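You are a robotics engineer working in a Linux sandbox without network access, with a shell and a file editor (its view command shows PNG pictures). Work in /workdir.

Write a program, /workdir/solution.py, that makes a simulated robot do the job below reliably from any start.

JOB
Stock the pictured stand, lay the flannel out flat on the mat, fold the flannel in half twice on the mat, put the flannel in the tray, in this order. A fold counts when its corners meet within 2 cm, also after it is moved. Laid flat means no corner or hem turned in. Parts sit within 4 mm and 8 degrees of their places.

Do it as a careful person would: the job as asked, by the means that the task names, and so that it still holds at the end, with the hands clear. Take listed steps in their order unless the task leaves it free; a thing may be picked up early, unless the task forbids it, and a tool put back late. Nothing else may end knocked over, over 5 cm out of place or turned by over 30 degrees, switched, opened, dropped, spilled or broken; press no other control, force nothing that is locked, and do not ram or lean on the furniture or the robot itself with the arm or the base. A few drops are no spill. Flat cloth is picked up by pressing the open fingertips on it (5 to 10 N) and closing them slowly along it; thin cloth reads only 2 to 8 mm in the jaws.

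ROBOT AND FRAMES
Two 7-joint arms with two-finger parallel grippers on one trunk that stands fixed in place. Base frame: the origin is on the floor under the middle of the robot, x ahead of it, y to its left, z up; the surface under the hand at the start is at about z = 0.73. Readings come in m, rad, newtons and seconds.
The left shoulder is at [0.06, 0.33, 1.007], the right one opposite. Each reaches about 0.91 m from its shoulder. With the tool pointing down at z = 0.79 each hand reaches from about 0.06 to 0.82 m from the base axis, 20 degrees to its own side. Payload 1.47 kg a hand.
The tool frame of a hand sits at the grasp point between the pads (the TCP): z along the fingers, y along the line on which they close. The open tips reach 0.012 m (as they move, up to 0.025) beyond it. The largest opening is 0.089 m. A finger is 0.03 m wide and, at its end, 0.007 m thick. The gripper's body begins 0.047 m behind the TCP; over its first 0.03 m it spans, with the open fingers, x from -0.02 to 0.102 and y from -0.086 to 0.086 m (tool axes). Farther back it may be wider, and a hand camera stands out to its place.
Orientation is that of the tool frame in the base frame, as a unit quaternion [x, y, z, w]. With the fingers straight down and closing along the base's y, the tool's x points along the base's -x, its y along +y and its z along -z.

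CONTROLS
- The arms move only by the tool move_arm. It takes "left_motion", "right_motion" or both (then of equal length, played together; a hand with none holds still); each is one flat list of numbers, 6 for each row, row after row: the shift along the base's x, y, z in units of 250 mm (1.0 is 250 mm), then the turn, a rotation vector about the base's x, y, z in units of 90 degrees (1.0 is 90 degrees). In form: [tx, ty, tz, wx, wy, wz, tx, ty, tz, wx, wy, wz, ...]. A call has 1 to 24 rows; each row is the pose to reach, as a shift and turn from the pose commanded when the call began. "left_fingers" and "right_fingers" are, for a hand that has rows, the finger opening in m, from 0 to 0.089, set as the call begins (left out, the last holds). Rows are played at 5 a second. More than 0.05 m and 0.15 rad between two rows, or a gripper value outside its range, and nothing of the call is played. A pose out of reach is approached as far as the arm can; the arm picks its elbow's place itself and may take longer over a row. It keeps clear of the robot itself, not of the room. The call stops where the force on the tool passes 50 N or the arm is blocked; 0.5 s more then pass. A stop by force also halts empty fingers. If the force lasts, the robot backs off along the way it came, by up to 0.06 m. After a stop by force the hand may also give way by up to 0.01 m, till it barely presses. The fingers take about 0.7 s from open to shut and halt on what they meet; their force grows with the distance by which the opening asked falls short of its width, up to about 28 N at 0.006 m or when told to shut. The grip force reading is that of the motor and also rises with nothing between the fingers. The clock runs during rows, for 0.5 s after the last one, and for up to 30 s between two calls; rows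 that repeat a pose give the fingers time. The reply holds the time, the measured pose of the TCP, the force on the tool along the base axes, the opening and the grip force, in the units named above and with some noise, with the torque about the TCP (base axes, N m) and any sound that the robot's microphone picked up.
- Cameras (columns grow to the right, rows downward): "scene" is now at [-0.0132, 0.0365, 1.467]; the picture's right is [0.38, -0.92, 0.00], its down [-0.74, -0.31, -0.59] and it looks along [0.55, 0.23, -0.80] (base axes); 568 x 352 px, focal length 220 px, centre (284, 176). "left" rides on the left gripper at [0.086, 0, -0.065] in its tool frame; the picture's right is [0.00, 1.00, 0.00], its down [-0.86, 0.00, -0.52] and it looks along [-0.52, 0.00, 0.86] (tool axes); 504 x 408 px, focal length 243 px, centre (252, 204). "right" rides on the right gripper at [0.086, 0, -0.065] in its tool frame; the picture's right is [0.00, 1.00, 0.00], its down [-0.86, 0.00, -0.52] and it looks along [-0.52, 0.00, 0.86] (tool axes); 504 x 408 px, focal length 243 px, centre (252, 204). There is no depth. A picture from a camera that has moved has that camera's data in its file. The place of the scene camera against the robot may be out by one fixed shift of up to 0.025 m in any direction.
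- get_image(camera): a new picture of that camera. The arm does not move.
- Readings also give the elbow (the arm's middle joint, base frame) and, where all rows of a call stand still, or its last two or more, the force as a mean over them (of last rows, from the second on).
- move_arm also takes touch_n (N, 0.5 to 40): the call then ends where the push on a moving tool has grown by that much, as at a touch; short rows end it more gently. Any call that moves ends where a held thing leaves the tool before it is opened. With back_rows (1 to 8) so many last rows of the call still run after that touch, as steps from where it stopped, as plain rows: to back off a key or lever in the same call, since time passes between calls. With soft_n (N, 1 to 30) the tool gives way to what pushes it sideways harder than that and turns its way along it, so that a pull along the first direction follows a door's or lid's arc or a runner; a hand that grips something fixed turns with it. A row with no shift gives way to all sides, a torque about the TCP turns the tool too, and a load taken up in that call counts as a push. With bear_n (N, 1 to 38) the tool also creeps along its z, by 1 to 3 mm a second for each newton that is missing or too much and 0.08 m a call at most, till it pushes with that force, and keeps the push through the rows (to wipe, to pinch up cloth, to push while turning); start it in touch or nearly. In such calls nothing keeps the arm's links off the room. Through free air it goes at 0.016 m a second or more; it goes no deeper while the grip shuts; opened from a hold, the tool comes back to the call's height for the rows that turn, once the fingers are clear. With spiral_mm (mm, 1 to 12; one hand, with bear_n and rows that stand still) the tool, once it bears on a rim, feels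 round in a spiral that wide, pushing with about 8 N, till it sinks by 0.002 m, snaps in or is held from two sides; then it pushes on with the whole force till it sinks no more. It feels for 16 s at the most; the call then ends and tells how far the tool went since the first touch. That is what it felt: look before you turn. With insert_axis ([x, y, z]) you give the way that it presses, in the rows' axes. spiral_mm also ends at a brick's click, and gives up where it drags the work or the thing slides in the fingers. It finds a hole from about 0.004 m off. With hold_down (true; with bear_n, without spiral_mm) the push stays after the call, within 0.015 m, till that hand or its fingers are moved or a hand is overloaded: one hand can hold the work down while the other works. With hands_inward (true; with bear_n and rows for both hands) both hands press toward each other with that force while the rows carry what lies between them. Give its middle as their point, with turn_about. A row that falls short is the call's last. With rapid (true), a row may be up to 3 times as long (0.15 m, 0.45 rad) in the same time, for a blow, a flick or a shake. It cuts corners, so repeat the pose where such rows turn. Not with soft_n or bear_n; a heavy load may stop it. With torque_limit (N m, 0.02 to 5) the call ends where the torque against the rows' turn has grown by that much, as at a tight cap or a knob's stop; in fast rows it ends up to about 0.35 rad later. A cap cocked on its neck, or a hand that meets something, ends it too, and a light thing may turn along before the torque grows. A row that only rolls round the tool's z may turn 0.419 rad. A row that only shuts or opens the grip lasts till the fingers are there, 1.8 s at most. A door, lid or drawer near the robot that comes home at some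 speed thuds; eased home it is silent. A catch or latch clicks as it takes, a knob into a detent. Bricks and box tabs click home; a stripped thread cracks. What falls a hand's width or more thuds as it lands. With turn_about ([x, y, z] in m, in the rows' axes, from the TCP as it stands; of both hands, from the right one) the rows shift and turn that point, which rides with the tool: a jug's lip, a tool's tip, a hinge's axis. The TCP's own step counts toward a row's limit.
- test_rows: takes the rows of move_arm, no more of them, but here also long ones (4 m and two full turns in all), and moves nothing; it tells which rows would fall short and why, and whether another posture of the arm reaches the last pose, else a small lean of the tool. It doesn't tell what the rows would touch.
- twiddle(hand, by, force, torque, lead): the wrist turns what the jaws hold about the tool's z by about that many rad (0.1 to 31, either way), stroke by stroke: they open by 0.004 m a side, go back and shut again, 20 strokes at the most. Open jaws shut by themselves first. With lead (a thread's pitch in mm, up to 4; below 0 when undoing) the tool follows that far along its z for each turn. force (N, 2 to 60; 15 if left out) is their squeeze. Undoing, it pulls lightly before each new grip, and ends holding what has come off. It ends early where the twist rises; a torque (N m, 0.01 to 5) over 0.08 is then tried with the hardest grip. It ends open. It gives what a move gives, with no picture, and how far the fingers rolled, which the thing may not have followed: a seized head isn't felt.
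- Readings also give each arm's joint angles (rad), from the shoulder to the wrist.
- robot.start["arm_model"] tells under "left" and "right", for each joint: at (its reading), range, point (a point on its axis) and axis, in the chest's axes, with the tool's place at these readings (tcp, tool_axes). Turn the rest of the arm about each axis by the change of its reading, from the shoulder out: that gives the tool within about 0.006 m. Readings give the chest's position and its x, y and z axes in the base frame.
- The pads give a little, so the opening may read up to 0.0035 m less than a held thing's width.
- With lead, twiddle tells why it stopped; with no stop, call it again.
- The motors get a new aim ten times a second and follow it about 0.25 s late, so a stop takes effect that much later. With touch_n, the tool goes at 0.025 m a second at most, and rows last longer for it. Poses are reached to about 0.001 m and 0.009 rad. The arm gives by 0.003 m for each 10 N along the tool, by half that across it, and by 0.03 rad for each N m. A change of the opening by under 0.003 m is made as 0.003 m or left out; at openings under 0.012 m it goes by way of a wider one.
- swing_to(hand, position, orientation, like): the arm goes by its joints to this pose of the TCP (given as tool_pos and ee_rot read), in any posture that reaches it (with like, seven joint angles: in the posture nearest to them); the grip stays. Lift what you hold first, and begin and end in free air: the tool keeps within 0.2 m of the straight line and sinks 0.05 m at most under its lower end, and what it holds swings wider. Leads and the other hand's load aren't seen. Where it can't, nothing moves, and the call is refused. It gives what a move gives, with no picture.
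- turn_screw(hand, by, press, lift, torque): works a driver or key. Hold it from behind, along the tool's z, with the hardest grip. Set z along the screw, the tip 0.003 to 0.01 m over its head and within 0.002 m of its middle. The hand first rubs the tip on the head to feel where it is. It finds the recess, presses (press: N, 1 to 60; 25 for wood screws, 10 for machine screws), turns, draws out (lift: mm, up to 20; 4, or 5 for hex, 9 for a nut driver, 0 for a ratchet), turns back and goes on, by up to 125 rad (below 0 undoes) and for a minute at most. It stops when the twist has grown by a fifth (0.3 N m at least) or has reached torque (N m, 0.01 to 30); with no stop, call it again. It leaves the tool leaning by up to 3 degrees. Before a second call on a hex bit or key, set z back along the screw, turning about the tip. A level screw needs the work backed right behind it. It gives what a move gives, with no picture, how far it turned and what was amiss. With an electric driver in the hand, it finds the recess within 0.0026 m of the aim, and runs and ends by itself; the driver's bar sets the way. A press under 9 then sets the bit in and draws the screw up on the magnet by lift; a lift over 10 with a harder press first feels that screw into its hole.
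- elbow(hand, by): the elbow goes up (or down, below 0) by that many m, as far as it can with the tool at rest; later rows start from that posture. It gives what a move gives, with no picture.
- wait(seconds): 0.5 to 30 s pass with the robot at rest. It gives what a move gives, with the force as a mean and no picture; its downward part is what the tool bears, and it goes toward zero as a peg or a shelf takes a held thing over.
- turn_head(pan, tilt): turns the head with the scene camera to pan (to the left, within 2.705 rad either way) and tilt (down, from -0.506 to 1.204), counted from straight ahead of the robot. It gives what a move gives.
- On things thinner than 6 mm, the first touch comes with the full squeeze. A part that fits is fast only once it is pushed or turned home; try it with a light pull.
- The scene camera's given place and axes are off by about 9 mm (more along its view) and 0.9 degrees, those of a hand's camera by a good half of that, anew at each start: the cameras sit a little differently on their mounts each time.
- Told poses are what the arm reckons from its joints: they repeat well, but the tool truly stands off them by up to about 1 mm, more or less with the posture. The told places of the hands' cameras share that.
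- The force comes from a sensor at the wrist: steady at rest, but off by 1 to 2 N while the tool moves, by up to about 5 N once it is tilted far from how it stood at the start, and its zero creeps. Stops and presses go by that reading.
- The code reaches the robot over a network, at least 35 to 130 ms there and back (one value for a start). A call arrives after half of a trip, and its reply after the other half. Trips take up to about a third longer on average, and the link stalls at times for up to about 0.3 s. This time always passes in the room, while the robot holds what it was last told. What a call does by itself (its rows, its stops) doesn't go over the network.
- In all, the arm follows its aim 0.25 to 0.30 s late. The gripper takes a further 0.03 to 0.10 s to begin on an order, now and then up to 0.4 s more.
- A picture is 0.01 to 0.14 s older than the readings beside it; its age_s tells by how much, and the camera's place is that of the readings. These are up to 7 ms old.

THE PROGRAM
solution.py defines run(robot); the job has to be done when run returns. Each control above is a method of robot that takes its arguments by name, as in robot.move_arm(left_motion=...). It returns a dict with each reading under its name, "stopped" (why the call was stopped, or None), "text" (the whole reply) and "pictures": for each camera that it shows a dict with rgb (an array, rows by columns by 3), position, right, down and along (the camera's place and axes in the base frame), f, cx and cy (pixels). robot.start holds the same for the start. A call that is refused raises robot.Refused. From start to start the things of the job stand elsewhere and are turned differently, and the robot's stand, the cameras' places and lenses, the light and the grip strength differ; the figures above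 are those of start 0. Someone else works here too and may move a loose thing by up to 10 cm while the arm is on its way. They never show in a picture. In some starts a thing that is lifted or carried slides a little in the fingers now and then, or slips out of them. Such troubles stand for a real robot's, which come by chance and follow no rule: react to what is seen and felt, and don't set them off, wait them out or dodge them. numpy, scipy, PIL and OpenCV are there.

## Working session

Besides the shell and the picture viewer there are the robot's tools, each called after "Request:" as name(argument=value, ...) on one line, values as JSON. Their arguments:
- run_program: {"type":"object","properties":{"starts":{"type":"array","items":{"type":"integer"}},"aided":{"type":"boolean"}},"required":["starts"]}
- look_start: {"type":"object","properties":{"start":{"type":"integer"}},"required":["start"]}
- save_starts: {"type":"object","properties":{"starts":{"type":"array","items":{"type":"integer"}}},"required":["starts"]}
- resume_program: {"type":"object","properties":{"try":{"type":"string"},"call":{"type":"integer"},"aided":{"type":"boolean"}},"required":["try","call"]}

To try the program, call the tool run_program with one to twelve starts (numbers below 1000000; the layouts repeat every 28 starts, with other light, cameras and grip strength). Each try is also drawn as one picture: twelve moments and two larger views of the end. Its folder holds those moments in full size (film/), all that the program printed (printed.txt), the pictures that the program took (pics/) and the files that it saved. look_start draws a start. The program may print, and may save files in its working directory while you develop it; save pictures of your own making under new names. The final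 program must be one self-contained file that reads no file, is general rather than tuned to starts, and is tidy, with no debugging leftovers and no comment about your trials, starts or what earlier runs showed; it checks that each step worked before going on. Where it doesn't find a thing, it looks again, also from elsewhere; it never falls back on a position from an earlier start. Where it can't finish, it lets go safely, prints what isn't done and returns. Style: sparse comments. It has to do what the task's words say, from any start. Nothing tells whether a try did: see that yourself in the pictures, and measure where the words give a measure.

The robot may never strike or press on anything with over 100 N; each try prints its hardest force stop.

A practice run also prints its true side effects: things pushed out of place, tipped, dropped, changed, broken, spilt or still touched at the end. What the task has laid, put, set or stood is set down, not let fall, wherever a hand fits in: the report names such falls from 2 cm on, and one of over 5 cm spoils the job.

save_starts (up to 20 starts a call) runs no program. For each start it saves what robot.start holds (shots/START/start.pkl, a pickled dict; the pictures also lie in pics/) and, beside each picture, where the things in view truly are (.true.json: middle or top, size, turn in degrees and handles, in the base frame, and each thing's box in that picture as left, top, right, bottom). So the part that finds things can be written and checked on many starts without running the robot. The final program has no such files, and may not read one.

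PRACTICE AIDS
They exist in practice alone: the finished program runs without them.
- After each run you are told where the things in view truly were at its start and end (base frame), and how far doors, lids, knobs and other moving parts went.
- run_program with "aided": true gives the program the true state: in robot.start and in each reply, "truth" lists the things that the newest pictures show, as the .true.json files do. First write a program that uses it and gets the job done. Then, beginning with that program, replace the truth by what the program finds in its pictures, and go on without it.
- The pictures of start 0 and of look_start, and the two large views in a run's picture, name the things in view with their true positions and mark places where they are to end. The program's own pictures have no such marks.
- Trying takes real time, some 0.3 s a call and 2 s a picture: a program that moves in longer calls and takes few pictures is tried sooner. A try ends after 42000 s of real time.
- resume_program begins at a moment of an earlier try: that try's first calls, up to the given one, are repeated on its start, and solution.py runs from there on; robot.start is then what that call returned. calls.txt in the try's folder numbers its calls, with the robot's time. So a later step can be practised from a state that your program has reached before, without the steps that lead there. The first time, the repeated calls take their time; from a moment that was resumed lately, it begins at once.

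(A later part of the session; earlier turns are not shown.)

```bash
cd /workdir && cat src/20_view.py src/25_shape.py
```

```text
# ---------------------------------------------------------------- pictures

class View:
    """A picture with its camera; mount corrects the told camera (shift and turn in its own axes)."""

    def __init__(self, picture, mount, gap=OPEN):
        self.picture, self.rgb, self.gap = picture, picture["rgb"], gap
        told = np.column_stack([picture["right"], picture["down"], picture["along"]])
        self.eye = picture["position"] + told @ mount[:3]
        self.axes = told @ Rot.from_rotvec(mount[3:]).as_matrix()
        self.f, self.centre = picture["f"], np.array([picture["cx"], picture["cy"]]) - 0.5

    def project(self, points):
        local = (np.asarray(points) - self.eye) @ self.axes
        return self.centre + self.f * local[..., :2] / np.maximum(local[..., 2:], 1e-3)

    def rays(self, pixels):
        flat = (np.asarray(pixels, float) - self.centre) / self.f
        return np.concatenate([flat, np.ones(flat.shape[:-1] + (1,))], -1) @ self.axes.T

    def on_plane(self, pixels, z):
        rays = self.rays(pixels)
        return self.eye + rays * (z - self.eye[2]) / np.minimum(rays[..., 2:], -1e-3)

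    def blank(self, outlines=()):
        """A mask of the picture without its border and without the hulls of these sets of pixels."""
        mask = np.pad(np.ones(np.subtract(self.rgb.shape[:2], 6), np.uint8), 3)
        for pixels in outlines:
            hull = cv2.convexHull(np.clip(pixels, -2000, 2000).round().astype(np.int32))
            cv2.polylines(cv2.fillConvexPoly(mask, hull, 0), [hull], True, 0, 5)
        return mask

    @cached_property
    def mask(self):
        """The pixels that the hand's own fingers leave free."""
        fingers = [(finger_points(self.gap - 0.003, side, tip_reach(self.gap) - 0.002) - CAMERA_MOUNT) @ CAMERA_AXES for side in (-1, 1)]
        mask = self.blank(self.centre + self.f * local[:, :2] / local[:, 2:] for local in fingers)
        mask[int(self.centre[1] + 0.72 * self.f):] = 0
        return mask

    def masked(self, mask):
        view = copy.copy(self)
        view.mask = mask
        return view

    def without(self, things):
        return self.masked(self.mask & self.blank(self.project(thing.hull()) for thing in things))

    def shows(self, pixels):
        cols, rows = (np.clip(pixels[..., k].round(), 0, self.mask.shape[1 - k] - 1).astype(int) for k in (0, 1))
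        return self.mask[rows, cols] > 0

    @cached_property
    def smooth(self):
        return cv2.GaussianBlur(self.rgb.astype(np.float32), (0, 0), 0.6) + 12

    @cached_property
    def tones(self):
        """Brightness, red over green and green over blue, on log scales."""
        red, green, blue = np.log(self.smooth).transpose(2, 0, 1)
        return np.dstack([(red + green + blue) / 3, red - green, green - blue])


def sample(image, pixels):
    pixels = pixels.astype(np.float32)
    return cv2.remap(image, pixels[..., 0], pixels[..., 1], cv2.INTER_LINEAR, borderMode=cv2.BORDER_REPLICATE)


class Plan:
    """A square grid on a level plane, onto which pictures are drawn as seen from above."""

    def __init__(self, middle, size, cell, z=TABLE):
        self.count, self.cell, self.z = int(size / cell), cell, z
        self.corner = np.asarray(middle)[:2] + size / 2
        self.places = self.place(np.indices((self.count, self.count))[::-1].transpose(1, 2, 0))

    def place(self, pixels):
        return self.corner - np.asarray(pixels, float)[..., ::-1] * self.cell

    def pixel(self, places):
        return (self.corner - np.asarray(places)[..., :2])[..., ::-1] / self.cell

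    def draw(self, view, image):
        """The image on this grid, and where the view shows the grid."""
        pixels = view.project(np.dstack([self.places, np.full(self.places.shape[:2], self.z)]))
        return sample(image, pixels), view.shows(pixels)


def grain(plan, view):
    tone, seen = plan.draw(view, view.tones[..., 0])
    fine = cv2.GaussianBlur(tone, (0, 0), 0.8) - cv2.GaussianBlur(tone, (0, 0), 6)
    fine /= np.sqrt(cv2.GaussianBlur(fine ** 2, (0, 0), 8)) + 0.015
    return np.clip(128 + 50 * fine, 0, 255).astype(np.uint8), ndimage.binary_erosion(seen, iterations=10)


def same_spots(first, second):
    """Pixels of two grain pictures that show the same spots."""
    here = cv2.goodFeaturesToTrack(first[0], 150, 0.02, 12, mask=(first[1] & second[1]).astype(np.uint8), blockSize=9)
    if here is None:
        return np.zeros((2, 0, 2))
    there = cv2.calcOpticalFlowPyrLK(first[0], second[0], here, None, winSize=(25, 25), maxLevel=2)[0]
    pairs = [(a, b) for a, b in zip(here[:, 0], there[:, 0]) if norm(a - b) < 15 and np.corrcoef(
        cv2.getRectSubPix(first[0], (25, 25), a).ravel(), cv2.getRectSubPix(second[0], (25, 25), b).ravel())[0, 1] > 0.6]
    return np.reshape(pairs, (-1, 2, 2)).transpose(1, 0, 2)


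def calibrate(pictures, middle):
    """The mount correction with which pictures from all round agree about the table and the board."""
    mount, plan = np.zeros(6), Plan(middle, 0.8, 0.0016)
    for scale in (0.003, 0.001):
        views = [View(picture, mount) for picture in pictures]
        grains = [grain(plan, view) for view in views]
        links = []
        for pair in itertools.combinations(range(len(views)), 2):
            spots = plan.place(same_spots(*(grains[k] for k in pair)))
            links.append([(k, views[k].project(np.insert(places, 2, TABLE, 1))) for k, places in zip(pair, spots)])

        def misfit(guess):
            tried = [View(picture, guess) for picture in pictures]
            low, high = (np.vstack([tried[a].on_plane(pa, z) - tried[b].on_plane(pb, z) for (a, pa), (b, pb) in links])[:, :2]
                         for z in (TABLE, BOARD_TOP))
            return vec(np.where((norm(low) < norm(high))[:, None], low, high).ravel() / scale, guess[:3] / 0.01, guess[3:] / 0.02)

        mount = least_squares(misfit, mount, loss="cauchy", x_scale=0.005).x
    return mount


# ---------------------------------------------------------------- rigid things

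def line(a, b, face, other_face, rounding=0.0, spacing=0.003):
    """Samples of an edge; each row holds a point, the tangent, the normals of the two faces and the rounding."""
    a, b = np.asarray(a, float), np.asarray(b, float)
    count = max(2, round(norm(b - a) / spacing))
    return np.array([vec(a + (b - a) * (k + 0.5) / count, unit(b - a), face, other_face, rounding) for k in range(count)])


def ring(z, radius, cap, wall=1.0, x=0.0):
    return np.array([vec(vec(x, 0) + radius * heading(a), z, left_of(heading(a)), 0, cap * UP, wall * heading(a), 0, 0)
                     for a in np.arange(0, 2 * PI, 0.003 / radius)])


def frame(z, size, cap, wall=1.0, x=0.0, **options):
    corners = np.array([[1, 1], [-1, 1], [-1, -1], [1, -1]]) * np.asarray(size) / 2 + [x, 0]
    return np.vstack([line(vec(a, z), vec(b, z), cap * UP, vec(wall * left_of(unit(a - b)), 0), **options)
                      for a, b in zip(corners, np.roll(corners, -1, 0))])


def posts(low, high, size, **options):
    return np.vstack([line(vec(corner * size / 2, low), vec(corner * size / 2, high), (corner[0], 0, 0), (0, corner[1], 0), **options)
                      for corner in grid((-1, 1), (-1, 1))])


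class Shape:
    """A box, disc or tent with the edges that pictures show of it; berth is the room that a hand leaves it."""

    def __init__(self, name, form, size, berth, *edges):
        self.name, self.form, self.size, self.berth, self.edges = name, form, np.array(size), berth, np.vstack(edges)


POCKET_X = {"tin": -0.056, "block": 0.009, "rouge": 0.0675}
POCKET_DEPTH = 0.012
STAND = Shape("stand", "box", (0.19, 0.08, 0.022), 0.0015,
              frame(0.011, (0.19, 0.08), 1, spacing=0.005), ring(0.011, 0.0265, 1, 0, POCKET_X["tin"]),
              frame(0.011, (0.0355, 0.0515), 1, 0, POCKET_X["block"]), frame(0.011, (0.0235, 0.0235), 1, 0, POCKET_X["rouge"]))
TIN = Shape("tin", "disc", (0.052, 0.052, 0.032), 0.003, ring(0.016, 0.0245, 1))
LID = Shape("lid", "disc", (0.055, 0.055, 0.011), 0.003, ring(0.0055, 0.0268, 1), ring(-0.0055, 0.0268, -1))
BLOCK = Shape("block", "box", (0.034, 0.05, 0.038), 0.003,
              frame(0.015, (0.024, 0.04), 1, rounding=0.004), posts(-0.01, 0.015, (0.024, 0.04), rounding=0.004),
              frame(-0.019, (0.034, 0.05), -1), posts(-0.019, -0.012, (0.034, 0.05)))
ROUGE = Shape("rouge", "box", (0.022, 0.022, 0.055), 0.003,
              frame(0.0275, (0.022, 0.022), 1), frame(-0.0275, (0.022, 0.022), -1), posts(-0.0275, 0.0275, (0.022, 0.022)))
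BOARD = Shape("board", "box", (0.33, 0.21, 0.01), 0.001, frame(0.005, (0.33, 0.21), 1, spacing=0.005))
MAT = Shape("mat", "box", (0.41, 0.44, 0.0), 0.0, frame(0, (0.41, 0.44), 1, spacing=0.005))
TRAY = Shape("tray", "box", (0.235, 0.235, 0.022), 0.003, frame(0.011, (0.235, 0.235), 1, spacing=0.005))
LEAFLET = Shape("leaflet", "tent", (0.193, 0.42, 0.265), 0.012, frame(-0.1325, (0.193, 0.42), 1))
PARTS = (TIN, LID, BLOCK, ROUGE)


class Thing:
    """A shape with the place of its middle and its turn; score is the share of its edges that the pictures showed."""

    def __init__(self, shape, p, rot, score=0.0):
        self.shape, self.p, self.rot, self.score = shape, np.array(p, float), rot, score

    @property
    def axis(self):
        return self.rot.apply(UP)

    @property
    def tilt(self):
        return np.arccos(np.clip(self.axis[2], -1, 1))

    @property
    def yaw(self):
        return angle_of(self.rot.apply([1, 0, 0]))

    def point(self, local):
        return self.p + self.rot.apply(local)

    def local(self, points):
        return self.rot.apply(points - self.p, inverse=True)

    def inside(self, other):
        """This thing in the frame of a pose or of another thing."""
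        return Thing(self.shape, other.rot.apply(self.p - other.p, inverse=True), other.rot.inv() * self.rot, self.score)

    def carried_by(self, other):
        return Thing(self.shape, other.point(self.p), other.rot * self.rot, self.score)

    def hull(self):
        if self.shape.form == "disc":
            return self.point([vec(heading(a), z) * self.shape.size / 2 for a in np.arange(16) * PI / 8 for z in (-1, 1)])
        return self.point(grid(np.linspace(-1, 1, 9 if self.shape is STAND else 3), (-1, 0, 1), (-1, 1)) * self.shape.size / 2)

    def distance(self, points):
        """How far points are from the surface; below 0 inside."""
        local, half = self.local(points), self.shape.size / 2
        over = np.abs(local) - half
        if self.shape.form == "disc":
            over = np.column_stack([norm(local[:, :2]) - half[0], over[:, 2]])
        elif self.shape.form == "tent":
            over[:, 0] += (local[:, 2] + half[2]) * half[0] / (2 * half[2])
        return norm(np.maximum(over, 0)) + np.minimum(over.max(1), 0)

    def inset(self, places):
        """How far places lie inside the outline of a level box; below 0 outside."""
        places = np.atleast_2d(places)[:, :2]
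        return np.min(self.shape.size[:2] / 2 - np.abs(self.local(np.insert(places, 2, self.p[2], 1))[:, :2]), 1)

    def edges_in(self, view):
        """The points of the edges that a view shows, their pixels and the ways across them in the picture."""
        turn, edges = self.rot.as_matrix().T, self.shape.edges
        sight = turn @ (view.eye - self.p) - edges[:, :3]
        front = np.column_stack([np.sum(sight * edges[:, k:k + 3], 1) > 0 for k in (6, 9)])
        keep = np.where(edges[:, 12] > 0, front[:, 0] != front[:, 1], front.any(1))
        edges, sight = edges[keep], sight[keep]
        out = np.cross(edges[:, 3:6], sight)
        out *= (np.sign(np.sum(out * (edges[:, 6:9] + edges[:, 9:12]), 1)) / (norm(out) + 1e-9))[:, None]
        points = self.p + (edges[:, :3] + edges[:, 12:] * out) @ turn
        pixels = view.project(points)
        along = view.project(points + 1e-4 * edges[:, 3:6] @ turn) - pixels
        keep = view.shows(pixels)
        return points[keep], pixels[keep], (along[:, ::-1] * [1, -1] / (norm(along)[:, None] + 1e-12))[keep]


# ---------------------------------------------------------------- finding them by their edges

LOOSE = np.diag([1e3] * 3 + [10] * 3)
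LEVEL = np.diag([1e3, 1e3, 1e10, 1e8, 1e8, 10])


def nearest_edges(view, pixels, across, span):
    """How far off the likeliest edge lies across each pixel, and how clear it is (0 to 1)."""
    steps = np.arange(-span - 1, span + 1.1, 0.5)
    profile = sample(view.smooth, pixels[:, None] + across[:, None] * steps[:, None])
    slope = norm(profile[:, 2:] - profile[:, :-2]) / profile.mean((1, 2))[:, None]
    clear = slope / (slope + 0.1)
    crests = (slope[:, 1:-1] >= slope[:, 2:]) & (slope[:, 1:-1] >= slope[:, :-2])
    best = np.argmax(crests * clear[:, 1:-1] * np.exp(-0.7 * (steps[2:-2] / span) ** 2), 1)
    rows = np.arange(len(best))
    before, top, after = (slope[rows, best + k] for k in range(3))
    fraction = np.clip((after - before) / (2 * (2 * top - before - after) + 1e-9), -0.5, 0.5)
    return steps[best + 2] + 0.5 * fraction, crests[rows, best] * clear[rows, best + 1]


def fit(thing, views, spans=(6, 5, 4, 3, 2, 2, 1.5), trust=LOOSE):
    """Moves a thing till its edges lie on those of the pictures; trust (6 x 6) holds it to where it starts."""
    first = thing
    for span in spans:
        rows, misses, weights = [], [], []
        for view in views:
            points, pixels, across = thing.edges_in(view)
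            if len(points) < 5:
                continue
            miss, clear = nearest_edges(view, pixels, across, span)
            pull = np.column_stack([across * view.f, np.sum(across * (view.centre - pixels), 1)]) @ view.axes.T
            pull /= ((points - view.eye) @ view.axes[:, 2])[:, None]
            rows.append(np.hstack([pull, np.cross(points - thing.p, pull)]))
            misses.append(miss)
            weights.append(clear)
        if not rows:
            return Thing(thing.shape, thing.p, thing.rot)
        rows, misses, weights = np.vstack(rows), np.hstack(misses), np.hstack(weights)
        strayed, step = vec(thing.p - first.p, (thing.rot * first.rot.inv()).as_rotvec()), np.zeros(6)
        for _ in range(3):
            weighted = rows.T * weights ** 2 / (1 + ((misses - rows @ step) / (0.35 * span)) ** 2)
            step = np.linalg.solve(weighted @ rows + trust, weighted @ misses - trust @ strayed)
        score = np.sum(rises(weights, 0.15, 0.5) * np.exp(-0.6 * (misses - rows @ step) ** 2)) / (len(weights) + 6)
        thing = Thing(thing.shape, thing.p + step[:3], Rot.from_rotvec(step[3:]) * thing.rot, score)
    return thing


def best_of(things):
    return max(things, key=lambda thing: thing.score)


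def peaks(values, count, apart):
    """The pixels of the highest local maxima."""
    rows, cols = np.nonzero(values == ndimage.maximum_filter(values, apart))
    return np.column_stack([cols, rows])[np.argsort(-values[rows, cols])[:count]]


def mean_on(plan, views, images):
    """The mean of the views' images on a plan; what only one view shows counts less."""
    drawn = [plan.draw(view, image) for view, image in zip(views, images)]
    shown = np.maximum(sum(seen for _, seen in drawn), min(1.5, len(views)))
    return (sum(image * seen for image, seen in drawn) / shown).astype(np.float32)


def edge_field(plan, views):
    """Edges on a plan as complex numbers: the size is how clear they are, the angle twice their normal's."""
    field = 0
    for view in views:
        image, seen = plan.draw(view, np.log(view.smooth))
        rise_y, rise_x = (cv2.Sobel(image, -1, *order) / 8 for order in ((1, 0), (0, 1)))
        way = np.sum((rise_x + 1j * rise_y) ** 2, 2)
        field = field + ndimage.binary_erosion(seen) * way / (np.abs(way) + 0.04 ** 2)
    return ndimage.gaussian_filter(field, 1.0).astype(np.complex64)


def sweep(shape, z, views, middle, size, yaws, count):
    """The likeliest places of a level shape whose first edge is at height z."""
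    plan = Plan(middle, size, 0.003, z)
    field, reach, found = edge_field(plan, views), int(norm(shape.size) / 2 / plan.cell) + 1, []
    for yaw in yaws:
        points, tangents = (turned(yaw).apply(shape.edges[:, k:k + 3]) for k in (0, 3))
        stamp = np.zeros((2 * reach + 1,) * 2, np.complex64)
        stamp[tuple(np.round(reach - points[:, :2] / plan.cell).astype(int).T)] = -(tangents[:, 0] + 1j * tangents[:, 1]) ** 2
        match = sum(cv2.filter2D(part(field).copy(), -1, part(stamp).copy(), borderType=cv2.BORDER_CONSTANT) for part in (np.real, np.imag))
        row, col = np.unravel_index(match.argmax(), match.shape)
        found.append(Thing(shape, vec(plan.place([col, row]), z - shape.edges[0, 2]), turned(yaw), match.max()))
    return sorted(found, key=lambda thing: -thing.score)[:count]


def find_level(shape, views, middle, yaws):
    guesses = sweep(shape, TABLE + shape.size[2], views, middle, 0.8, yaws, 3)
    return best_of(fit(guess, views, (4, 3, 2, 2), LEVEL) for guess in guesses)


def find_stand(views, middle, size):
    tried = []
    for view in views:
        for guess in sweep(STAND, BOARD_TOP + 0.02, [view], middle, size, np.arange(0, 2 * PI, PI / 30), 2):
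            guess = fit(guess, [view], (6, 4, 3, 2), np.diag([1e3, 1e3, 1e6, 1e4, 100, 10]))
            tried.append(fit(guess, views))
    return best_of(tried)


def likeness(shape, view):
    """How much each pixel has the colour of a part or of the leaflet's paper (0 to 1)."""
    bright, red, green = view.tones.transpose(2, 0, 1)
    if shape is LID:
        return rises(-red, 0.1, 0.35)
    if shape is ROUGE:
        return rises(red - 0.5 * green, 0.35, 0.55) * rises(green, -0.2, -0.05)
    light = rises(bright - np.median(bright), 0.1, 0.55)
    if shape is BLOCK:
        return light * rises(green, 0.18, 0.33) * rises(-red, -0.45, -0.33)
    return light * rises(-green, -0.38, -0.26) * rises(green, -0.15, -0.05) * rises(-np.abs(red - 0.1), -0.3, -0.18)


def attitudes(shape):
    """Ways in which a part may rest: level, propped on an edge or fallen over."""
    leans = [Rot.identity()] + [Rot.from_rotvec(0.38 * vec(heading(a), 0)) for a in np.arange(5) * 0.4 * PI]
    if shape.form == "disc":
        return leans
    if shape is ROUGE:
        return [turned(a) for a in np.arange(3) * PI / 6] + [turned(a) * Rot.from_rotvec([0, PI / 2, 0]) for a in np.arange(8) * PI / 8]
    return [lean * turned(a) for lean in leans for a in np.arange(6) * PI / 6]


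def middle_of(views, colours, spot, radius):
    """Where the sight lines to the middles of a patch of colour meet."""
    for _ in range(4):
        normal, pulled = 0.02 * np.outer(UP, UP) + 1e-6 * np.eye(3), 0.02 * spot[2] * UP + 1e-6 * spot
        for view, colour in zip(views, colours):
            offsets = grid(*[np.linspace(-1, 1, 21)] * 2)
            pixels = view.project(spot) + offsets * view.f * radius / norm(spot - view.eye)
            weights = sample(colour, pixels[None])[0] * view.shows(pixels) * (norm(offsets) < 1) + 1e-6
            ray = unit(view.rays(weights @ pixels / weights.sum()))
            across = (np.eye(3) - np.outer(ray, ray)) * min(1, weights.mean() / 0.1)
            normal, pulled = normal + across, pulled + across @ view.eye
        spot = np.linalg.solve(normal, pulled)
    return spot


def find_part(shape, views, middle, size):
    """The best fit of a part at the spots that have its colour."""
    colours = [likeness(shape, view) for view in views]
    plan = Plan(middle, size, 0.003, BOARD_TOP + shape.size[2] * 0.5)
    heat = mean_on(plan, views, colours)
    heat = cv2.GaussianBlur(heat, (0, 0), 3.5) - cv2.GaussianBlur(heat, (0, 0), 12)
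    face, tried = vec(0, 0, 0.014 if shape is TIN else 0), []
    for pixel in peaks(heat, 4, 15):
        if tried and heat[pixel[1], pixel[0]] < 0.4 * heat.max():
            break
        spot = middle_of(views, colours, vec(plan.place(pixel), plan.z), 0.036)
        near = sorted((view for view in views if view.shows(view.project(spot))), key=lambda view: norm(view.eye - spot))[:3]
        guess = best_of(fit(Thing(shape, spot - rot.apply(face), rot), near, (6, 5, 4, 3, 2)) for rot in attitudes(shape))
        guess = fit(guess, near, (3, 2, 2, 1.5))
        inside = guess.point(face + grid((-0.007, 0.007), (-0.007, 0.007), (0,)))
        coloured = [sample(colour, view.project(inside)[None]).mean() for view, colour in zip(views, colours) if view in near]
        guess.score *= rises(np.mean(coloured or [0]), -0.2, 0.4) * (abs(guess.hull()[:, 2].min() - TABLE - 0.008) < 0.03)
        tried.append(guess)
    return best_of(tried)


def find_leaflet(views):
    """The leaflet, from the foot of its bright front."""
    plan = Plan((0.62, 0.2), 1.0, 0.005)
    paper, found = mean_on(plan, views, [likeness(LEAFLET, view) for view in views]), []
    offsets = -plan.cell * grid(np.arange(-55, 56), np.arange(-55, 56))
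    for yaw in np.arange(-0.6, 0.6, 0.03):
        ahead, aside = offsets @ heading(yaw), np.abs(offsets @ left_of(heading(yaw)))
        front = (ahead > 0) & (ahead < 0.03) & (aside < 0.21)
        stamp = np.where(front, 1.0, -0.7 * ((np.abs(ahead) < 0.03) & (aside < 0.25))).reshape(111, 111)
        match = cv2.filter2D(paper, -1, (stamp / front.sum()).astype(np.float32), borderType=cv2.BORDER_CONSTANT)
        row, col = np.unravel_index(match.argmax(), match.shape)
        middle = plan.place([col, row]) + heading(yaw) * LEAFLET.size[0] / 2
        found.append(Thing(LEAFLET, vec(middle, TABLE + LEAFLET.size[2] / 2), turned(yaw), match.max()))
    return best_of(found)


def find_wall(views, board):
    """The y of the wall at the table's left end."""
    plan = Plan((0.5, board.hull()[:, 1].max() + 0.3), 0.56, 0.003)
    return plan.place([np.argmax(-edge_field(plan, views).real.sum(0)), 0])[1]
```

```bash
cd /workdir && cat src/28_bench.py src/30_stand.py
```

```text
# ---------------------------------------------------------------- the work bench

class Bench:
    """What is known to stand on the table, and moves that keep clear of it."""

    def __init__(self, rig):
        self.rig, self.things, self.wall = rig, {}, np.inf

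    def __getitem__(self, shape):
        return self.things[shape]

    def note(self, thing):
        self.things[thing.shape] = thing
        return thing

    def room(self, points, skip=(), floor=TABLE + 0.001):
        """How far points keep from all things but those skipped, beyond the berth that each needs."""
        rooms = [thing.distance(points).min() - shape.berth for shape, thing in self.things.items() if shape not in skip and shape is not MAT]
        return min(rooms + [points[:, 2].min() - floor, self.wall - points[:, 1].max()])

    def hand_room(self, pose, gap=OPEN, shut_to=None, **options):
        return self.room(pose.point(hand_points(round(gap, 3), round(gap if shut_to is None else shut_to, 3))), **options)

    def support(self, place):
        return BOARD_TOP if self[BOARD].inset(place)[0] > 0 else TABLE

    def route(self, hand, goal, load=None):
        """The lowest clear way up, over and down to a goal; load is a held thing in the tool's frame."""
        start, gap, skip = self.rig.aim[hand], self.rig.gap(hand), [load.shape] if load else []
        points = np.vstack([hand_points(round(gap, 2), 0)] + ([load.hull()] if load else []))
        middle = start.toward(goal, 0.5)
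        inner = Pose(vec(0.38, np.clip(middle.p[1], -0.1, 0.55), 0), middle.yaw)
        for via in ([], [inner]):
            for z in np.arange(TABLE + 0.04, TABLE + 0.3, 0.01):
                way = [pose.at_height(max(z, pose.p[2])) for pose in [start] + via + [goal]]
                steps = [a.toward(b, share) for a, b in zip(way, way[1:]) for share in np.linspace(0, 1, 9)]
                if all(self.room(pose.point(points), skip) > (0.006 if load else 0.015) for pose in steps):
                    return way + [goal]
        return [start.at_height(max(start.p[2], TABLE + 0.2)), goal.at_height(max(goal.p[2], TABLE + 0.2)), goal]

    def travel(self, hand, goal, load=None, fingers=None):
        """Takes a hand to a goal; where the arm's posture is in the way, it swings into a new one up in the air."""
        rig, route = self.rig, self.route(hand, goal, load)
        if not rig.can_play({hand: route}):
            here = rig.aim[hand]
            above = [pose.at_height(max(pose.p[2], TABLE + 0.18)) for pose in (here, goal)]
            inner = Pose(vec(0.4, np.clip(goal.p[1], -0.1, 0.55), TABLE + 0.2), goal.yaw)
            rig.go(hand, above[0])
            if not rig.swing(hand, inner) or not rig.can_play({hand: self.route(hand, goal, load)}):
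                return False
            route = self.route(hand, goal, load)
        return rig.go(hand, *route, step=0.03 if load else 0.045, fingers=fingers, rest=2)

    def view_of(self, hand, target, height, yaw, slant):
        """A picture of a spot, from the wanted side or the nearest one that is free and in reach."""
        for turn, more in sorted(grid(np.arange(-3, 3.1, 0.3), (0, 0.2, 0.4)), key=lambda pair: abs(pair[0]) + 2 * pair[1]):
            pose = viewpoint(target, height, yaw + turn, slant + more)
            if within_reach(hand, pose) and self.hand_room(pose) > 0.015 and self.travel(hand, pose, fingers=OPEN):
                break
        return self.rig.look(hand)

    def survey(self):
        """Looks round with both hands, calibrates their cameras and finds everything."""
        rig, pictures = self.rig, {hand: [] for hand in HANDS}
        tours = {"left": [((0.56, 0.56), -0.3, 0.25), ((0.36, 0.58), -0.3, 0.1), ((0.46, 0.6), -1.6, 0.15),
                          ((0.39, 0.58), -3.0, 0.2), ((0.46, 0.6), -4.4, 0.3)],
                 "right": [((0.58, 0.14), 0.15, 0.5), ((0.42, -0.04), -0.3, 0.2), ((0.42, -0.1), -1.6, 0.1),
                           ((0.36, -0.05), -3.0, 0.2), ((0.44, 0.16), -4.4, 0.45)]}
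        rig.move({hand: [rig.aim[hand].at_height(max(rig.aim[hand].p[2], TABLE + 0.28))] for hand in HANDS}, fingers=OPEN)
        for stops in zip(*tours.values()):
            rig.move({hand: [viewpoint(target, 0.37, yaw, slant)] for hand, (target, yaw, slant) in zip(tours, stops)}, rest=2)
            for hand in HANDS:
                pictures[hand].append(rig.look(hand).picture)
        rig.move({"left": [Pose((0.4, 0.56, 1.0), -3.0)], "right": [Pose((0.3, -0.22, 1.0), -3.0)]})
        views = {}
        for hand, middle in (("left", (0.45, 0.5)), ("right", (0.45, 0.0))):
            rig.mount[hand] = calibrate(pictures[hand], middle)
            views[hand] = [View(picture, rig.mount[hand]) for picture in pictures[hand]]
        both = views["left"] + views["right"]
        self.note(find_level(BOARD, views["left"], (0.45, 0.55), np.arange(-0.5, 0.5, 0.03)))
        self.note(find_level(MAT, both, (0.47, 0.2), np.arange(-0.1, 0.11, 0.02)))
        self.note(find_level(TRAY, views["right"], (0.45, -0.08), np.arange(0, PI / 2, 0.04)))
        self.note(find_leaflet(both))
        self.wall = find_wall(views["left"], self[BOARD])
        self.note(find_stand(views["left"], self[BOARD].p + [0.04, 0, 0], 0.66))
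        for shape in PARTS:
            self.note(find_part(shape, views["left"], self[BOARD].p, 0.62))


# ---------------------------------------------------------------- stocking the stand

Grasp = namedtuple("Grasp", "pose width cost")
SURE = 0.6
LID_RISE = 0.002


def grasps(thing):
    """Ways of taking a thing by two opposite sides."""
    axes, size = thing.rot.as_matrix().T, thing.shape.size
    upper = np.argmax(np.abs(axes[:, 2]))
    top = axes[upper] * np.sign(axes[upper, 2])
    if thing.shape.form != "disc":
        sides = [(sign * axes[k], size[k]) for k in range(3) for sign in (-1, 1) if k != upper and size[k] < OPEN]
    elif upper == 2:
        sides = [(thing.rot.apply(vec(heading(a), 0)), size[0]) for a in np.arange(24) * PI / 12]
    else:
        top = unit(UP - axes[2] * axes[2, 2])
        sides = [(sign * np.cross(top, axes[2]), size[0]) for sign in (-1, 1)]
    pitches = (0, -0.2, 0.2, -0.4, 0.4) + ((-0.7, 0.7, -0.95, 0.95) if upper != 2 else ())
    depths = [depth for depth in (0.024, 0.02, 0.016, 0.012, 0.0085, 0.006, 0.003) if 0.1 * size[upper] < depth < size[upper]]
    for (across, width), pitch, depth in itertools.product(sides, pitches, depths):
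        along = Rot.from_rotvec(across * pitch).apply(-top)
        p = thing.p + top * (size[upper] / 2 - depth) - along * tip_reach(width)
        pose = Pose.of(p, Rot.from_matrix(np.column_stack([np.cross(across, along), across, along])), azimuth("left", p) - PI)
        yield Grasp(pose, width, 2 * abs(pitch) + 0.6 * abs(across[2]) + 1.2 * np.log(depths[0] / depth))


def twins(thing):
    """The turns in which a thing takes up the same room."""
    count = 24 if thing.shape.form == "disc" else {STAND: 1, BLOCK: 2, ROUGE: 4}[thing.shape]
    flips = [Rot.identity()] + ([Rot.from_rotvec([PI, 0, 0])] if thing.shape is ROUGE else [])
    return [Thing(thing.shape, thing.p, thing.rot * turned(2 * PI * k / count) * flip) for k in range(count) for flip in flips]


def carrying(held, target):
    """The tool pose that brings a held thing to a target."""
    rot = target.rot * held.rot.inv()
    p = target.p - rot.apply(held.p)
    return Pose.of(p, rot, azimuth("left", p) - PI)


def slant_between(a, b):
    return np.arccos(min(1.0, abs(a.axis @ b.axis) if a.shape is ROUGE else a.axis @ b.axis))


class Stocker:
    """Puts the parts into the stand with the left hand."""

    def __init__(self, bench):
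        self.bench, self.rig, self.seated = bench, bench.rig, {}
        self.held, self.width = None, 0.0

    # ---- seeing

    def note_stand(self, stand):
        self.bench.note(stand)
        for part in self.seated.values():
            self.bench.note(part.carried_by(stand))

    def seat(self, shape):
        """Where a part belongs."""
        if shape is LID:
            tin = self.bench[TIN]
            return Thing(LID, tin.point(UP * ((TIN.size[2] - LID.size[2]) / 2 + LID_RISE)), self.bench[STAND].rot)
        z = STAND.size[2] / 2 - POCKET_DEPTH + shape.size[2] / 2
        return Thing(shape, (POCKET_X[shape.name], 0, z), Rot.identity()).carried_by(self.bench[STAND])

    def resting(self, thing, views):
        """A thing that is seen to stand level, fitted again as exactly level."""
        if thing.shape is ROUGE and thing.axis[2] < 0:
            thing = Thing(ROUGE, thing.p, thing.rot * Rot.from_rotvec([PI, 0, 0]), thing.score)
        if thing.tilt > (0.03 if thing.shape is STAND else 0.12):
            return thing
        level = Thing(thing.shape, thing.p, turned(thing.yaw))
        return fit(level, views, (2, 2, 1.5), np.diag([1e3, 1e3, 1e3, 1e8, 1e8, 10]))

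    def close_views(self, place, height):
        yaw = self.rig.aim["left"].yaw
        turn = 1.1 if yaw - azimuth("left", place) < -2.6 else -1.1
        return [self.bench.view_of("left", place, height, yaw + extra, 0.4) for extra in (0, turn)]

    def search(self, shape, views, middle, size):
        if shape is STAND:
            return find_stand(views, middle, size)
        others = [self.bench[other] for other in self.seated if other is not shape]
        return find_part(shape, [view.without(others) for view in views], middle, size)

    def inspect(self, shape):
        """Finds a thing afresh from close by; where it is gone, looks for it from higher up and from other sides."""
        bench, place = self.bench, self.bench[shape].p
        for attempt in range(6):
            views = self.close_views(place, 0.25 if shape is STAND else 0.2)
            thing = self.search(shape, views, place, 0.34)
            print("inspect", shape.name, thing.score, against_truth(thing))
            if thing.score > SURE and norm((thing.p - place)[:2]) < 0.045:
                thing = self.resting(thing, views)
                self.note_stand(thing) if shape is STAND else bench.note(thing)
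                return thing, views
            if thing.score <= SURE:
                spots = [place[:2]] + [bench[BOARD].p[:2] + [x, y - 0.1 * (attempt // 2)] for x, y in ((0.1, 0), (-0.08, 0))]
                views = [bench.view_of("left", spot, 0.34, -0.5 - k - attempt % 3, 0.2) for k, spot in enumerate(spots)]
                thing = self.search(shape, views, bench[BOARD].p - [0, 0.1 * (attempt // 2), 0], 0.7)
            place = thing.p
        raise Trouble(f"the {shape.name} was not found")

    def in_hand(self, view):
        """Measures how the held thing sits in the fingers; False if it is not seen there."""
        pose, view = self.rig.pose("left"), view.masked(view.blank())
        tool = np.kron(np.eye(2), pose.rot.as_matrix())
        trust = tool @ np.diag([2e5, 2e5, 2e5, 3e4, 50, 3e4]) @ tool.T
        best = fit(self.held.carried_by(pose), [view], (5, 4, 3, 2, 2, 1.5), trust)
        if best.score < 0.75:
            slides = [Thing(self.held.shape, self.held.p + [x, 0, z], Rot.from_rotvec([0, pitch, 0]) * self.held.rot)
                      for x, z, pitch in grid((-0.005, 0, 0.005), (0, 0.005, 0.01), (-0.3, -0.15, 0, 0.15, 0.3))]
            other = best_of(fit(slide.carried_by(pose), [view], (8, 6, 4, 3, 2, 1.5), trust) for slide in slides)
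            best = other if other.score > best.score + 0.05 else best
        print("in hand", best.shape.name, best.score, (best.inside(pose).p - self.held.p) * 1000,
              np.degrees((best.inside(pose).rot * self.held.rot.inv()).as_rotvec()), against_truth(best))
        if best.score > 0.45:
            self.held = best.inside(pose)
        return best.score > 0.45

    def check_stand(self, view):
        """Measures the stand again; False if it is no longer about there."""
        load = [self.held.carried_by(self.rig.pose("left"))] if self.held else []
        view = view.without(load + [self.bench[shape] for shape in self.seated])
        stand = fit(self.bench[STAND], [view], (8, 6, 4, 3, 2, 2, 1.5), np.diag([1e3, 1e3, 1e6, 1e5, 1e5, 10]))
        print("check stand", stand.score, (stand.p - self.bench[STAND].p) * 1000, against_truth(stand))
        if stand.score > SURE:
            self.note_stand(stand)
        return stand.score > SURE

    # ---- planning

    def strain(self, pose, width, shape, play):
        """How awkward a pose with the fingers round a thing is; None if the hand does not fit or reach there."""
        skip = [shape] + ([TIN] if shape is LID and norm(pose.p - self.bench[TIN].p) < 0.05 else [])
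        gap = min(OPEN, width + play)
        if not within_reach("left", pose) or self.bench.hand_room(pose, gap, width, skip=skip) < 0:
            return None
        room = self.bench.hand_room(pose, gap, width, skip=skip + [BOARD, STAND], floor=0)
        return (1 - rises(room, 0, 0.015)) + (1 - rises(wrist_slack("left", pose), 0.3, 0.8)) + 2 * (1 - rises(reach_slack("left", pose), 0, 0.04))

    def placing(self, held, width, targets, start, most_lean):
        """The easiest pose that sets a held thing on one of the targets, with its cost and that target."""
        options = [(carrying(held, target), target) for target in targets]
        options = sorted(((0.25 * abs(pose.yaw - start.yaw) + 2 * norm(pose.lean), pose, target) for pose, target in options
                          if norm(pose.lean) < most_lean), key=lambda option: option[0])
        best = (np.inf, None, None)
        for cost, pose, target in options:
            if cost > best[0]:
                break
            strain = self.strain(pose, width, held.shape, 0.01)
            if strain is not None and cost + strain < best[0]:
                best = (cost + strain, pose, target)
        return best

    def plan(self, thing, targets, most_lean):
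        """The easiest grasp that also allows setting the thing on one of the targets."""
        yaw, best = self.rig.aim["left"].yaw, (np.inf, None)
        ranked = sorted((grasp._replace(cost=grasp.cost + 0.08 * abs(grasp.pose.yaw - yaw)) for grasp in grasps(thing)), key=lambda grasp: grasp.cost)
        for grasp in ranked:
            if grasp.cost > best[0]:
                break
            strain = self.strain(grasp.pose, grasp.width, thing.shape, 0.014)
            if strain is not None and grasp.cost + strain < best[0]:
                cost = grasp.cost + strain + self.placing(thing.inside(grasp.pose), grasp.width, targets, grasp.pose, most_lean)[0]
                best = min(best, (cost, grasp), key=lambda option: option[0])
        return best[1]

    def free_places(self, shape, near):
        """A part upright in all turns on the most open spot of the board."""
        board = self.bench[BOARD]
        spots = board.point(grid(np.arange(-0.12, 0.121, 0.01), np.arange(-0.06, 0.061, 0.01), [0.005 + shape.size[2] / 2]))
        room = np.min([thing.distance(spots) for other, thing in self.bench.things.items() if other not in (shape, BOARD, MAT)], 0)
        spot = spots[np.argmax(np.minimum(room, 0.07) - 0.1 * norm(spots - near))]
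        return [twin for yaw in ([0] if shape.form == "disc" else np.arange(4) * PI / 8) for twin in twins(Thing(shape, spot, turned(yaw)))]

    def firm_place(self, stand):
        """The nearest place where the board bears the stand under all its pockets; None if there is none."""
        bench, board, options = self.bench, self.bench[BOARD], []
        for x, y, turn in grid(np.arange(-0.13, 0.131, 0.01), np.arange(-0.07, 0.071, 0.01), np.arange(-1.6, 1.61, 0.2)):
            place = Thing(STAND, vec(board.point([x, y, 0])[:2], BOARD_TOP + STAND.size[2] / 2), turned(stand.yaw + turn))
            options.append((norm((place.p - stand.p)[:2]) + 0.06 * abs(turn), place))
        best = (np.inf, None)
        for cost, place in sorted(options, key=lambda option: option[0]):
            if cost > best[0]:
                break
            if self.is_firm(place, 0.004):
                hull = place.hull()
                room = min(bench[shape].distance(hull).min() for shape in PARTS)
                cost += 3 * max(0, 0.035 - room) + 0.5 * max(0, bench[MAT].inset(hull).max())
                if room > 0.008 and cost < best[0] and self.plan(stand, [place], 0.45):
                    best = (cost, place)
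        return best[1]

    def is_firm(self, stand, margin=0.0):
        feet = stand.point([(-0.08, -0.015, 0), (-0.08, 0.015, 0), (0.08, -0.01, 0), (0.08, 0.01, 0)])
        borne = self.bench[BOARD].inset(feet).min() > margin or stand.p[2] < BOARD_TOP + 0.004
        return stand.tilt < 0.03 and borne and norm((feet - SHOULDER["left"])[:, :2]).max() < 0.67 - 2 * margin

    # ---- handling

    def holds(self):
        if self.held and self.rig.gap("left") < self.width - 0.007:
            self.bench.note(self.held.carried_by(self.rig.pose("left")))
            self.held = None
        return self.held is not None

    def take(self, thing, views, grasp):
        """Grips a thing, after a last look at it from just above."""
        rig, gap = self.rig, min(OPEN, grasp.width + 0.014)
        if not self.bench.travel("left", grasp.pose.backed(0.045), fingers=min(OPEN, gap + 0.02)):
            return False
        view = rig.look("left")
        seen = fit(thing, [view], (6, 4, 3, 2), np.diag([1e5, 1e5, 1e7, 1e3, 1e3, 10]))
        print("last look", seen.score, (seen.p - thing.p) * 1000, against_truth(seen))
        if seen.score < 0.5 or norm(seen.p - thing.p) > 0.004:
            return False
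        thing, held = self.resting(fit(thing, views + [view], (3, 2, 1.5)), views + [view]), thing.inside(grasp.pose)
        pose = carrying(held, thing)
        rig.go("left", pose.backed(0.028), fingers=gap, rest=2)
        if not rig.go("left", pose, step=0.003, rest=2, touch_n=5) and norm(rig.pose("left").p - pose.p) > 0.003:
            rig.go("left", pose.backed(0.045))
            return False
        rig.stay("left", 2, fingers=grasp.width + 0.004)
        rig.stay("left", 3, fingers=grasp.width - 0.012)
        print("gripped", rig.gap("left"), rig.force("left"))
        if abs(rig.gap("left") - grasp.width) > 0.007:
            rig.stay("left", 2, fingers=gap)
            rig.go("left", pose.backed(0.045))
            return False
        self.held, self.width = thing.inside(rig.pose("left")), rig.gap("left")
        rig.go("left", pose.moved(0.012 * UP), step=0.004, rest=2)
        return self.holds()

    def let_go(self):
        pose = self.rig.pose("left")
        thing = self.bench.note(self.held.carried_by(pose))
        self.rig.stay("left", 3, fingers=self.width + 0.011)
        self.held = None
        self.rig.go("left", pose.backed(0.03), pose.backed(0.03).moved(0.02 * UP), step=0.012, rest=2)
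        return thing

    def lower(self, pose, past):
        """Lowers the held thing toward a pose till it is borne. Returns how far above the pose it stopped."""
        self.rig.go("left", pose.moved(-past * UP), step=0.0013, rest=1, touch_n=3)
        return self.rig.pose("left").p[2] - pose.p[2]

    def set_down(self, targets):
        """Sets the held thing on one of the targets, or as it is where it is if none can be reached."""
        rig = self.rig
        if self.held.shape is not STAND:
            self.in_hand(rig.look("left"))
        pose = self.placing(self.held, self.width, targets, rig.aim["left"], 1.0)[1]
        if pose is None:
            load = self.held.carried_by(rig.aim["left"])
            shift = vec((targets[0].p - load.p)[:2], BOARD_TOP - load.hull()[:, 2].min())
            pose = rig.aim["left"].moved(shift)
        self.bench.travel("left", pose.moved(0.012 * UP), self.held)
        if self.holds():
            rig.go("left", pose.moved(0.005 * UP), rest=1)
            self.lower(pose, 0.015)
            self.let_go()

    def aim_at(self, shape):
        return self.placing(self.held, self.width, twins(self.seat(shape)), self.rig.aim["left"], 0.5)[1]

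    def hover(self, shape):
        """Holds the part beside its place and measures both in one picture. Returns whether both were seen."""
        bench, pose = self.bench, self.aim_at(shape)
        if pose is None:
            return False
        spots = [pose.moved(vec(ahead * heading(pose.yaw), up)) for ahead in (0.05, 0.025, 0) for up in np.arange(0.022, 0.07, 0.006)]
        for spot in spots:
            points = spot.point(np.vstack([hand_points(round(self.width, 3), 0), self.held.hull()]))
            if within_reach("left", spot) and bench.room(points, [shape]) > 0.006:
                bench.travel("left", spot, self.held)
                break
        if not self.holds():
            return False
        view = self.rig.look("left")
        return self.in_hand(view) and self.check_stand(view)

    def line_up(self, shape, depth):
        """Brings the part just over its place, correcting for slides. Returns the pose that seats it."""
        for attempt in range(3):
            pose, before = self.aim_at(shape), self.held
            if pose is None:
                return None
            above = pose.moved(self.bench[STAND].axis * (depth + 0.004))
            if attempt == 0:
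                self.bench.travel("left", above, self.held)
            if not (self.rig.settle("left", above) and self.holds() and self.in_hand(self.rig.look("left"))):
                return None
            if norm(self.held.p - before.p) < 0.001 and slant_between(self.held, before) < 0.03:
                self.held = before
                return pose
        return None

    def insert(self, shape):
        """Sinks the held part into its pocket, or the lid onto the tin, feeling for the way in if it meets the rim."""
        rig, depth = self.rig, LID.size[2] - LID_RISE if shape is LID else POCKET_DEPTH
        pose = self.hover(shape) and self.line_up(shape, depth)
        if not pose:
            return False
        left = self.lower(pose, 0.004)
        print("lowered", shape.name, left, rig.force("left"))
        if left > (0.006 if shape is LID else 0.003):
            rig.stay("left", 2, bear_n=10, spiral_mm=4, insert_axis=(-self.bench[STAND].axis).tolist())
            left = rig.pose("left").p[2] - pose.p[2]
            print("spiral", left, rig.now["text"].splitlines()[:2])
        if shape is LID:
            for force in (20, 36):
                rig.stay("left", 10, bear_n=force)
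                print("press", force, rig.pose("left").p[2] - pose.p[2], rig.force("left"), rig.heard("click"))
            rig.go("left", rig.pose("left").moved(0.002 * UP), rest=2)
            left = 0
        if left > 0.003:
            rig.go("left", rig.pose("left").moved(0.02 * UP), step=0.005, rest=2)
            return False
        self.let_go()
        self.seated[shape] = self.seat(shape).inside(self.bench[STAND])
        self.note_stand(self.bench[STAND])
        view = rig.look("left")
        print("seated", against_truth(self.seat(shape)), against_truth(fit(self.seat(shape), [view])))
        return True

    def steady_stand(self):
        """A stand that hangs over the board's edge would rock, so it is set further onto the board."""
        for _ in range(4):
            stand, views = self.inspect(STAND)
            place = None if self.is_firm(stand) else self.firm_place(stand)
            if place is None:
                return
            print("moving stand", place.p - stand.p, place.yaw - stand.yaw)
            if self.take(stand, views, self.plan(stand, [place], 0.45)):
                self.set_down([place])

    def stock(self, shape):
        for _ in range(6):
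            thing, views = self.inspect(shape)
            grasp = self.plan(thing, twins(self.seat(shape)), 0.45) if slant_between(thing, self.seat(shape)) < 0.7 else None
            straight_in = grasp is not None
            grasp = grasp or self.plan(thing, self.free_places(shape, thing.p), 1.0)
            if grasp is None:
                raise Trouble(f"there is no room to grip the {shape.name}")
            print("grasp", shape.name, straight_in, grasp.pose.p, grasp.pose.yaw, grasp.pose.lean, grasp.width, grasp.cost)
            if not self.take(thing, views, grasp):
                continue
            if straight_in and self.insert(shape):
                return
            if self.holds():
                self.set_down(self.free_places(shape, self.rig.pose("left").p))
            if straight_in:
                self.inspect(STAND)
        raise Trouble(f"the {shape.name} could not be put into its place")

    def run(self):
        self.steady_stand()
        for shape in PARTS:
            self.stock(shape)
```

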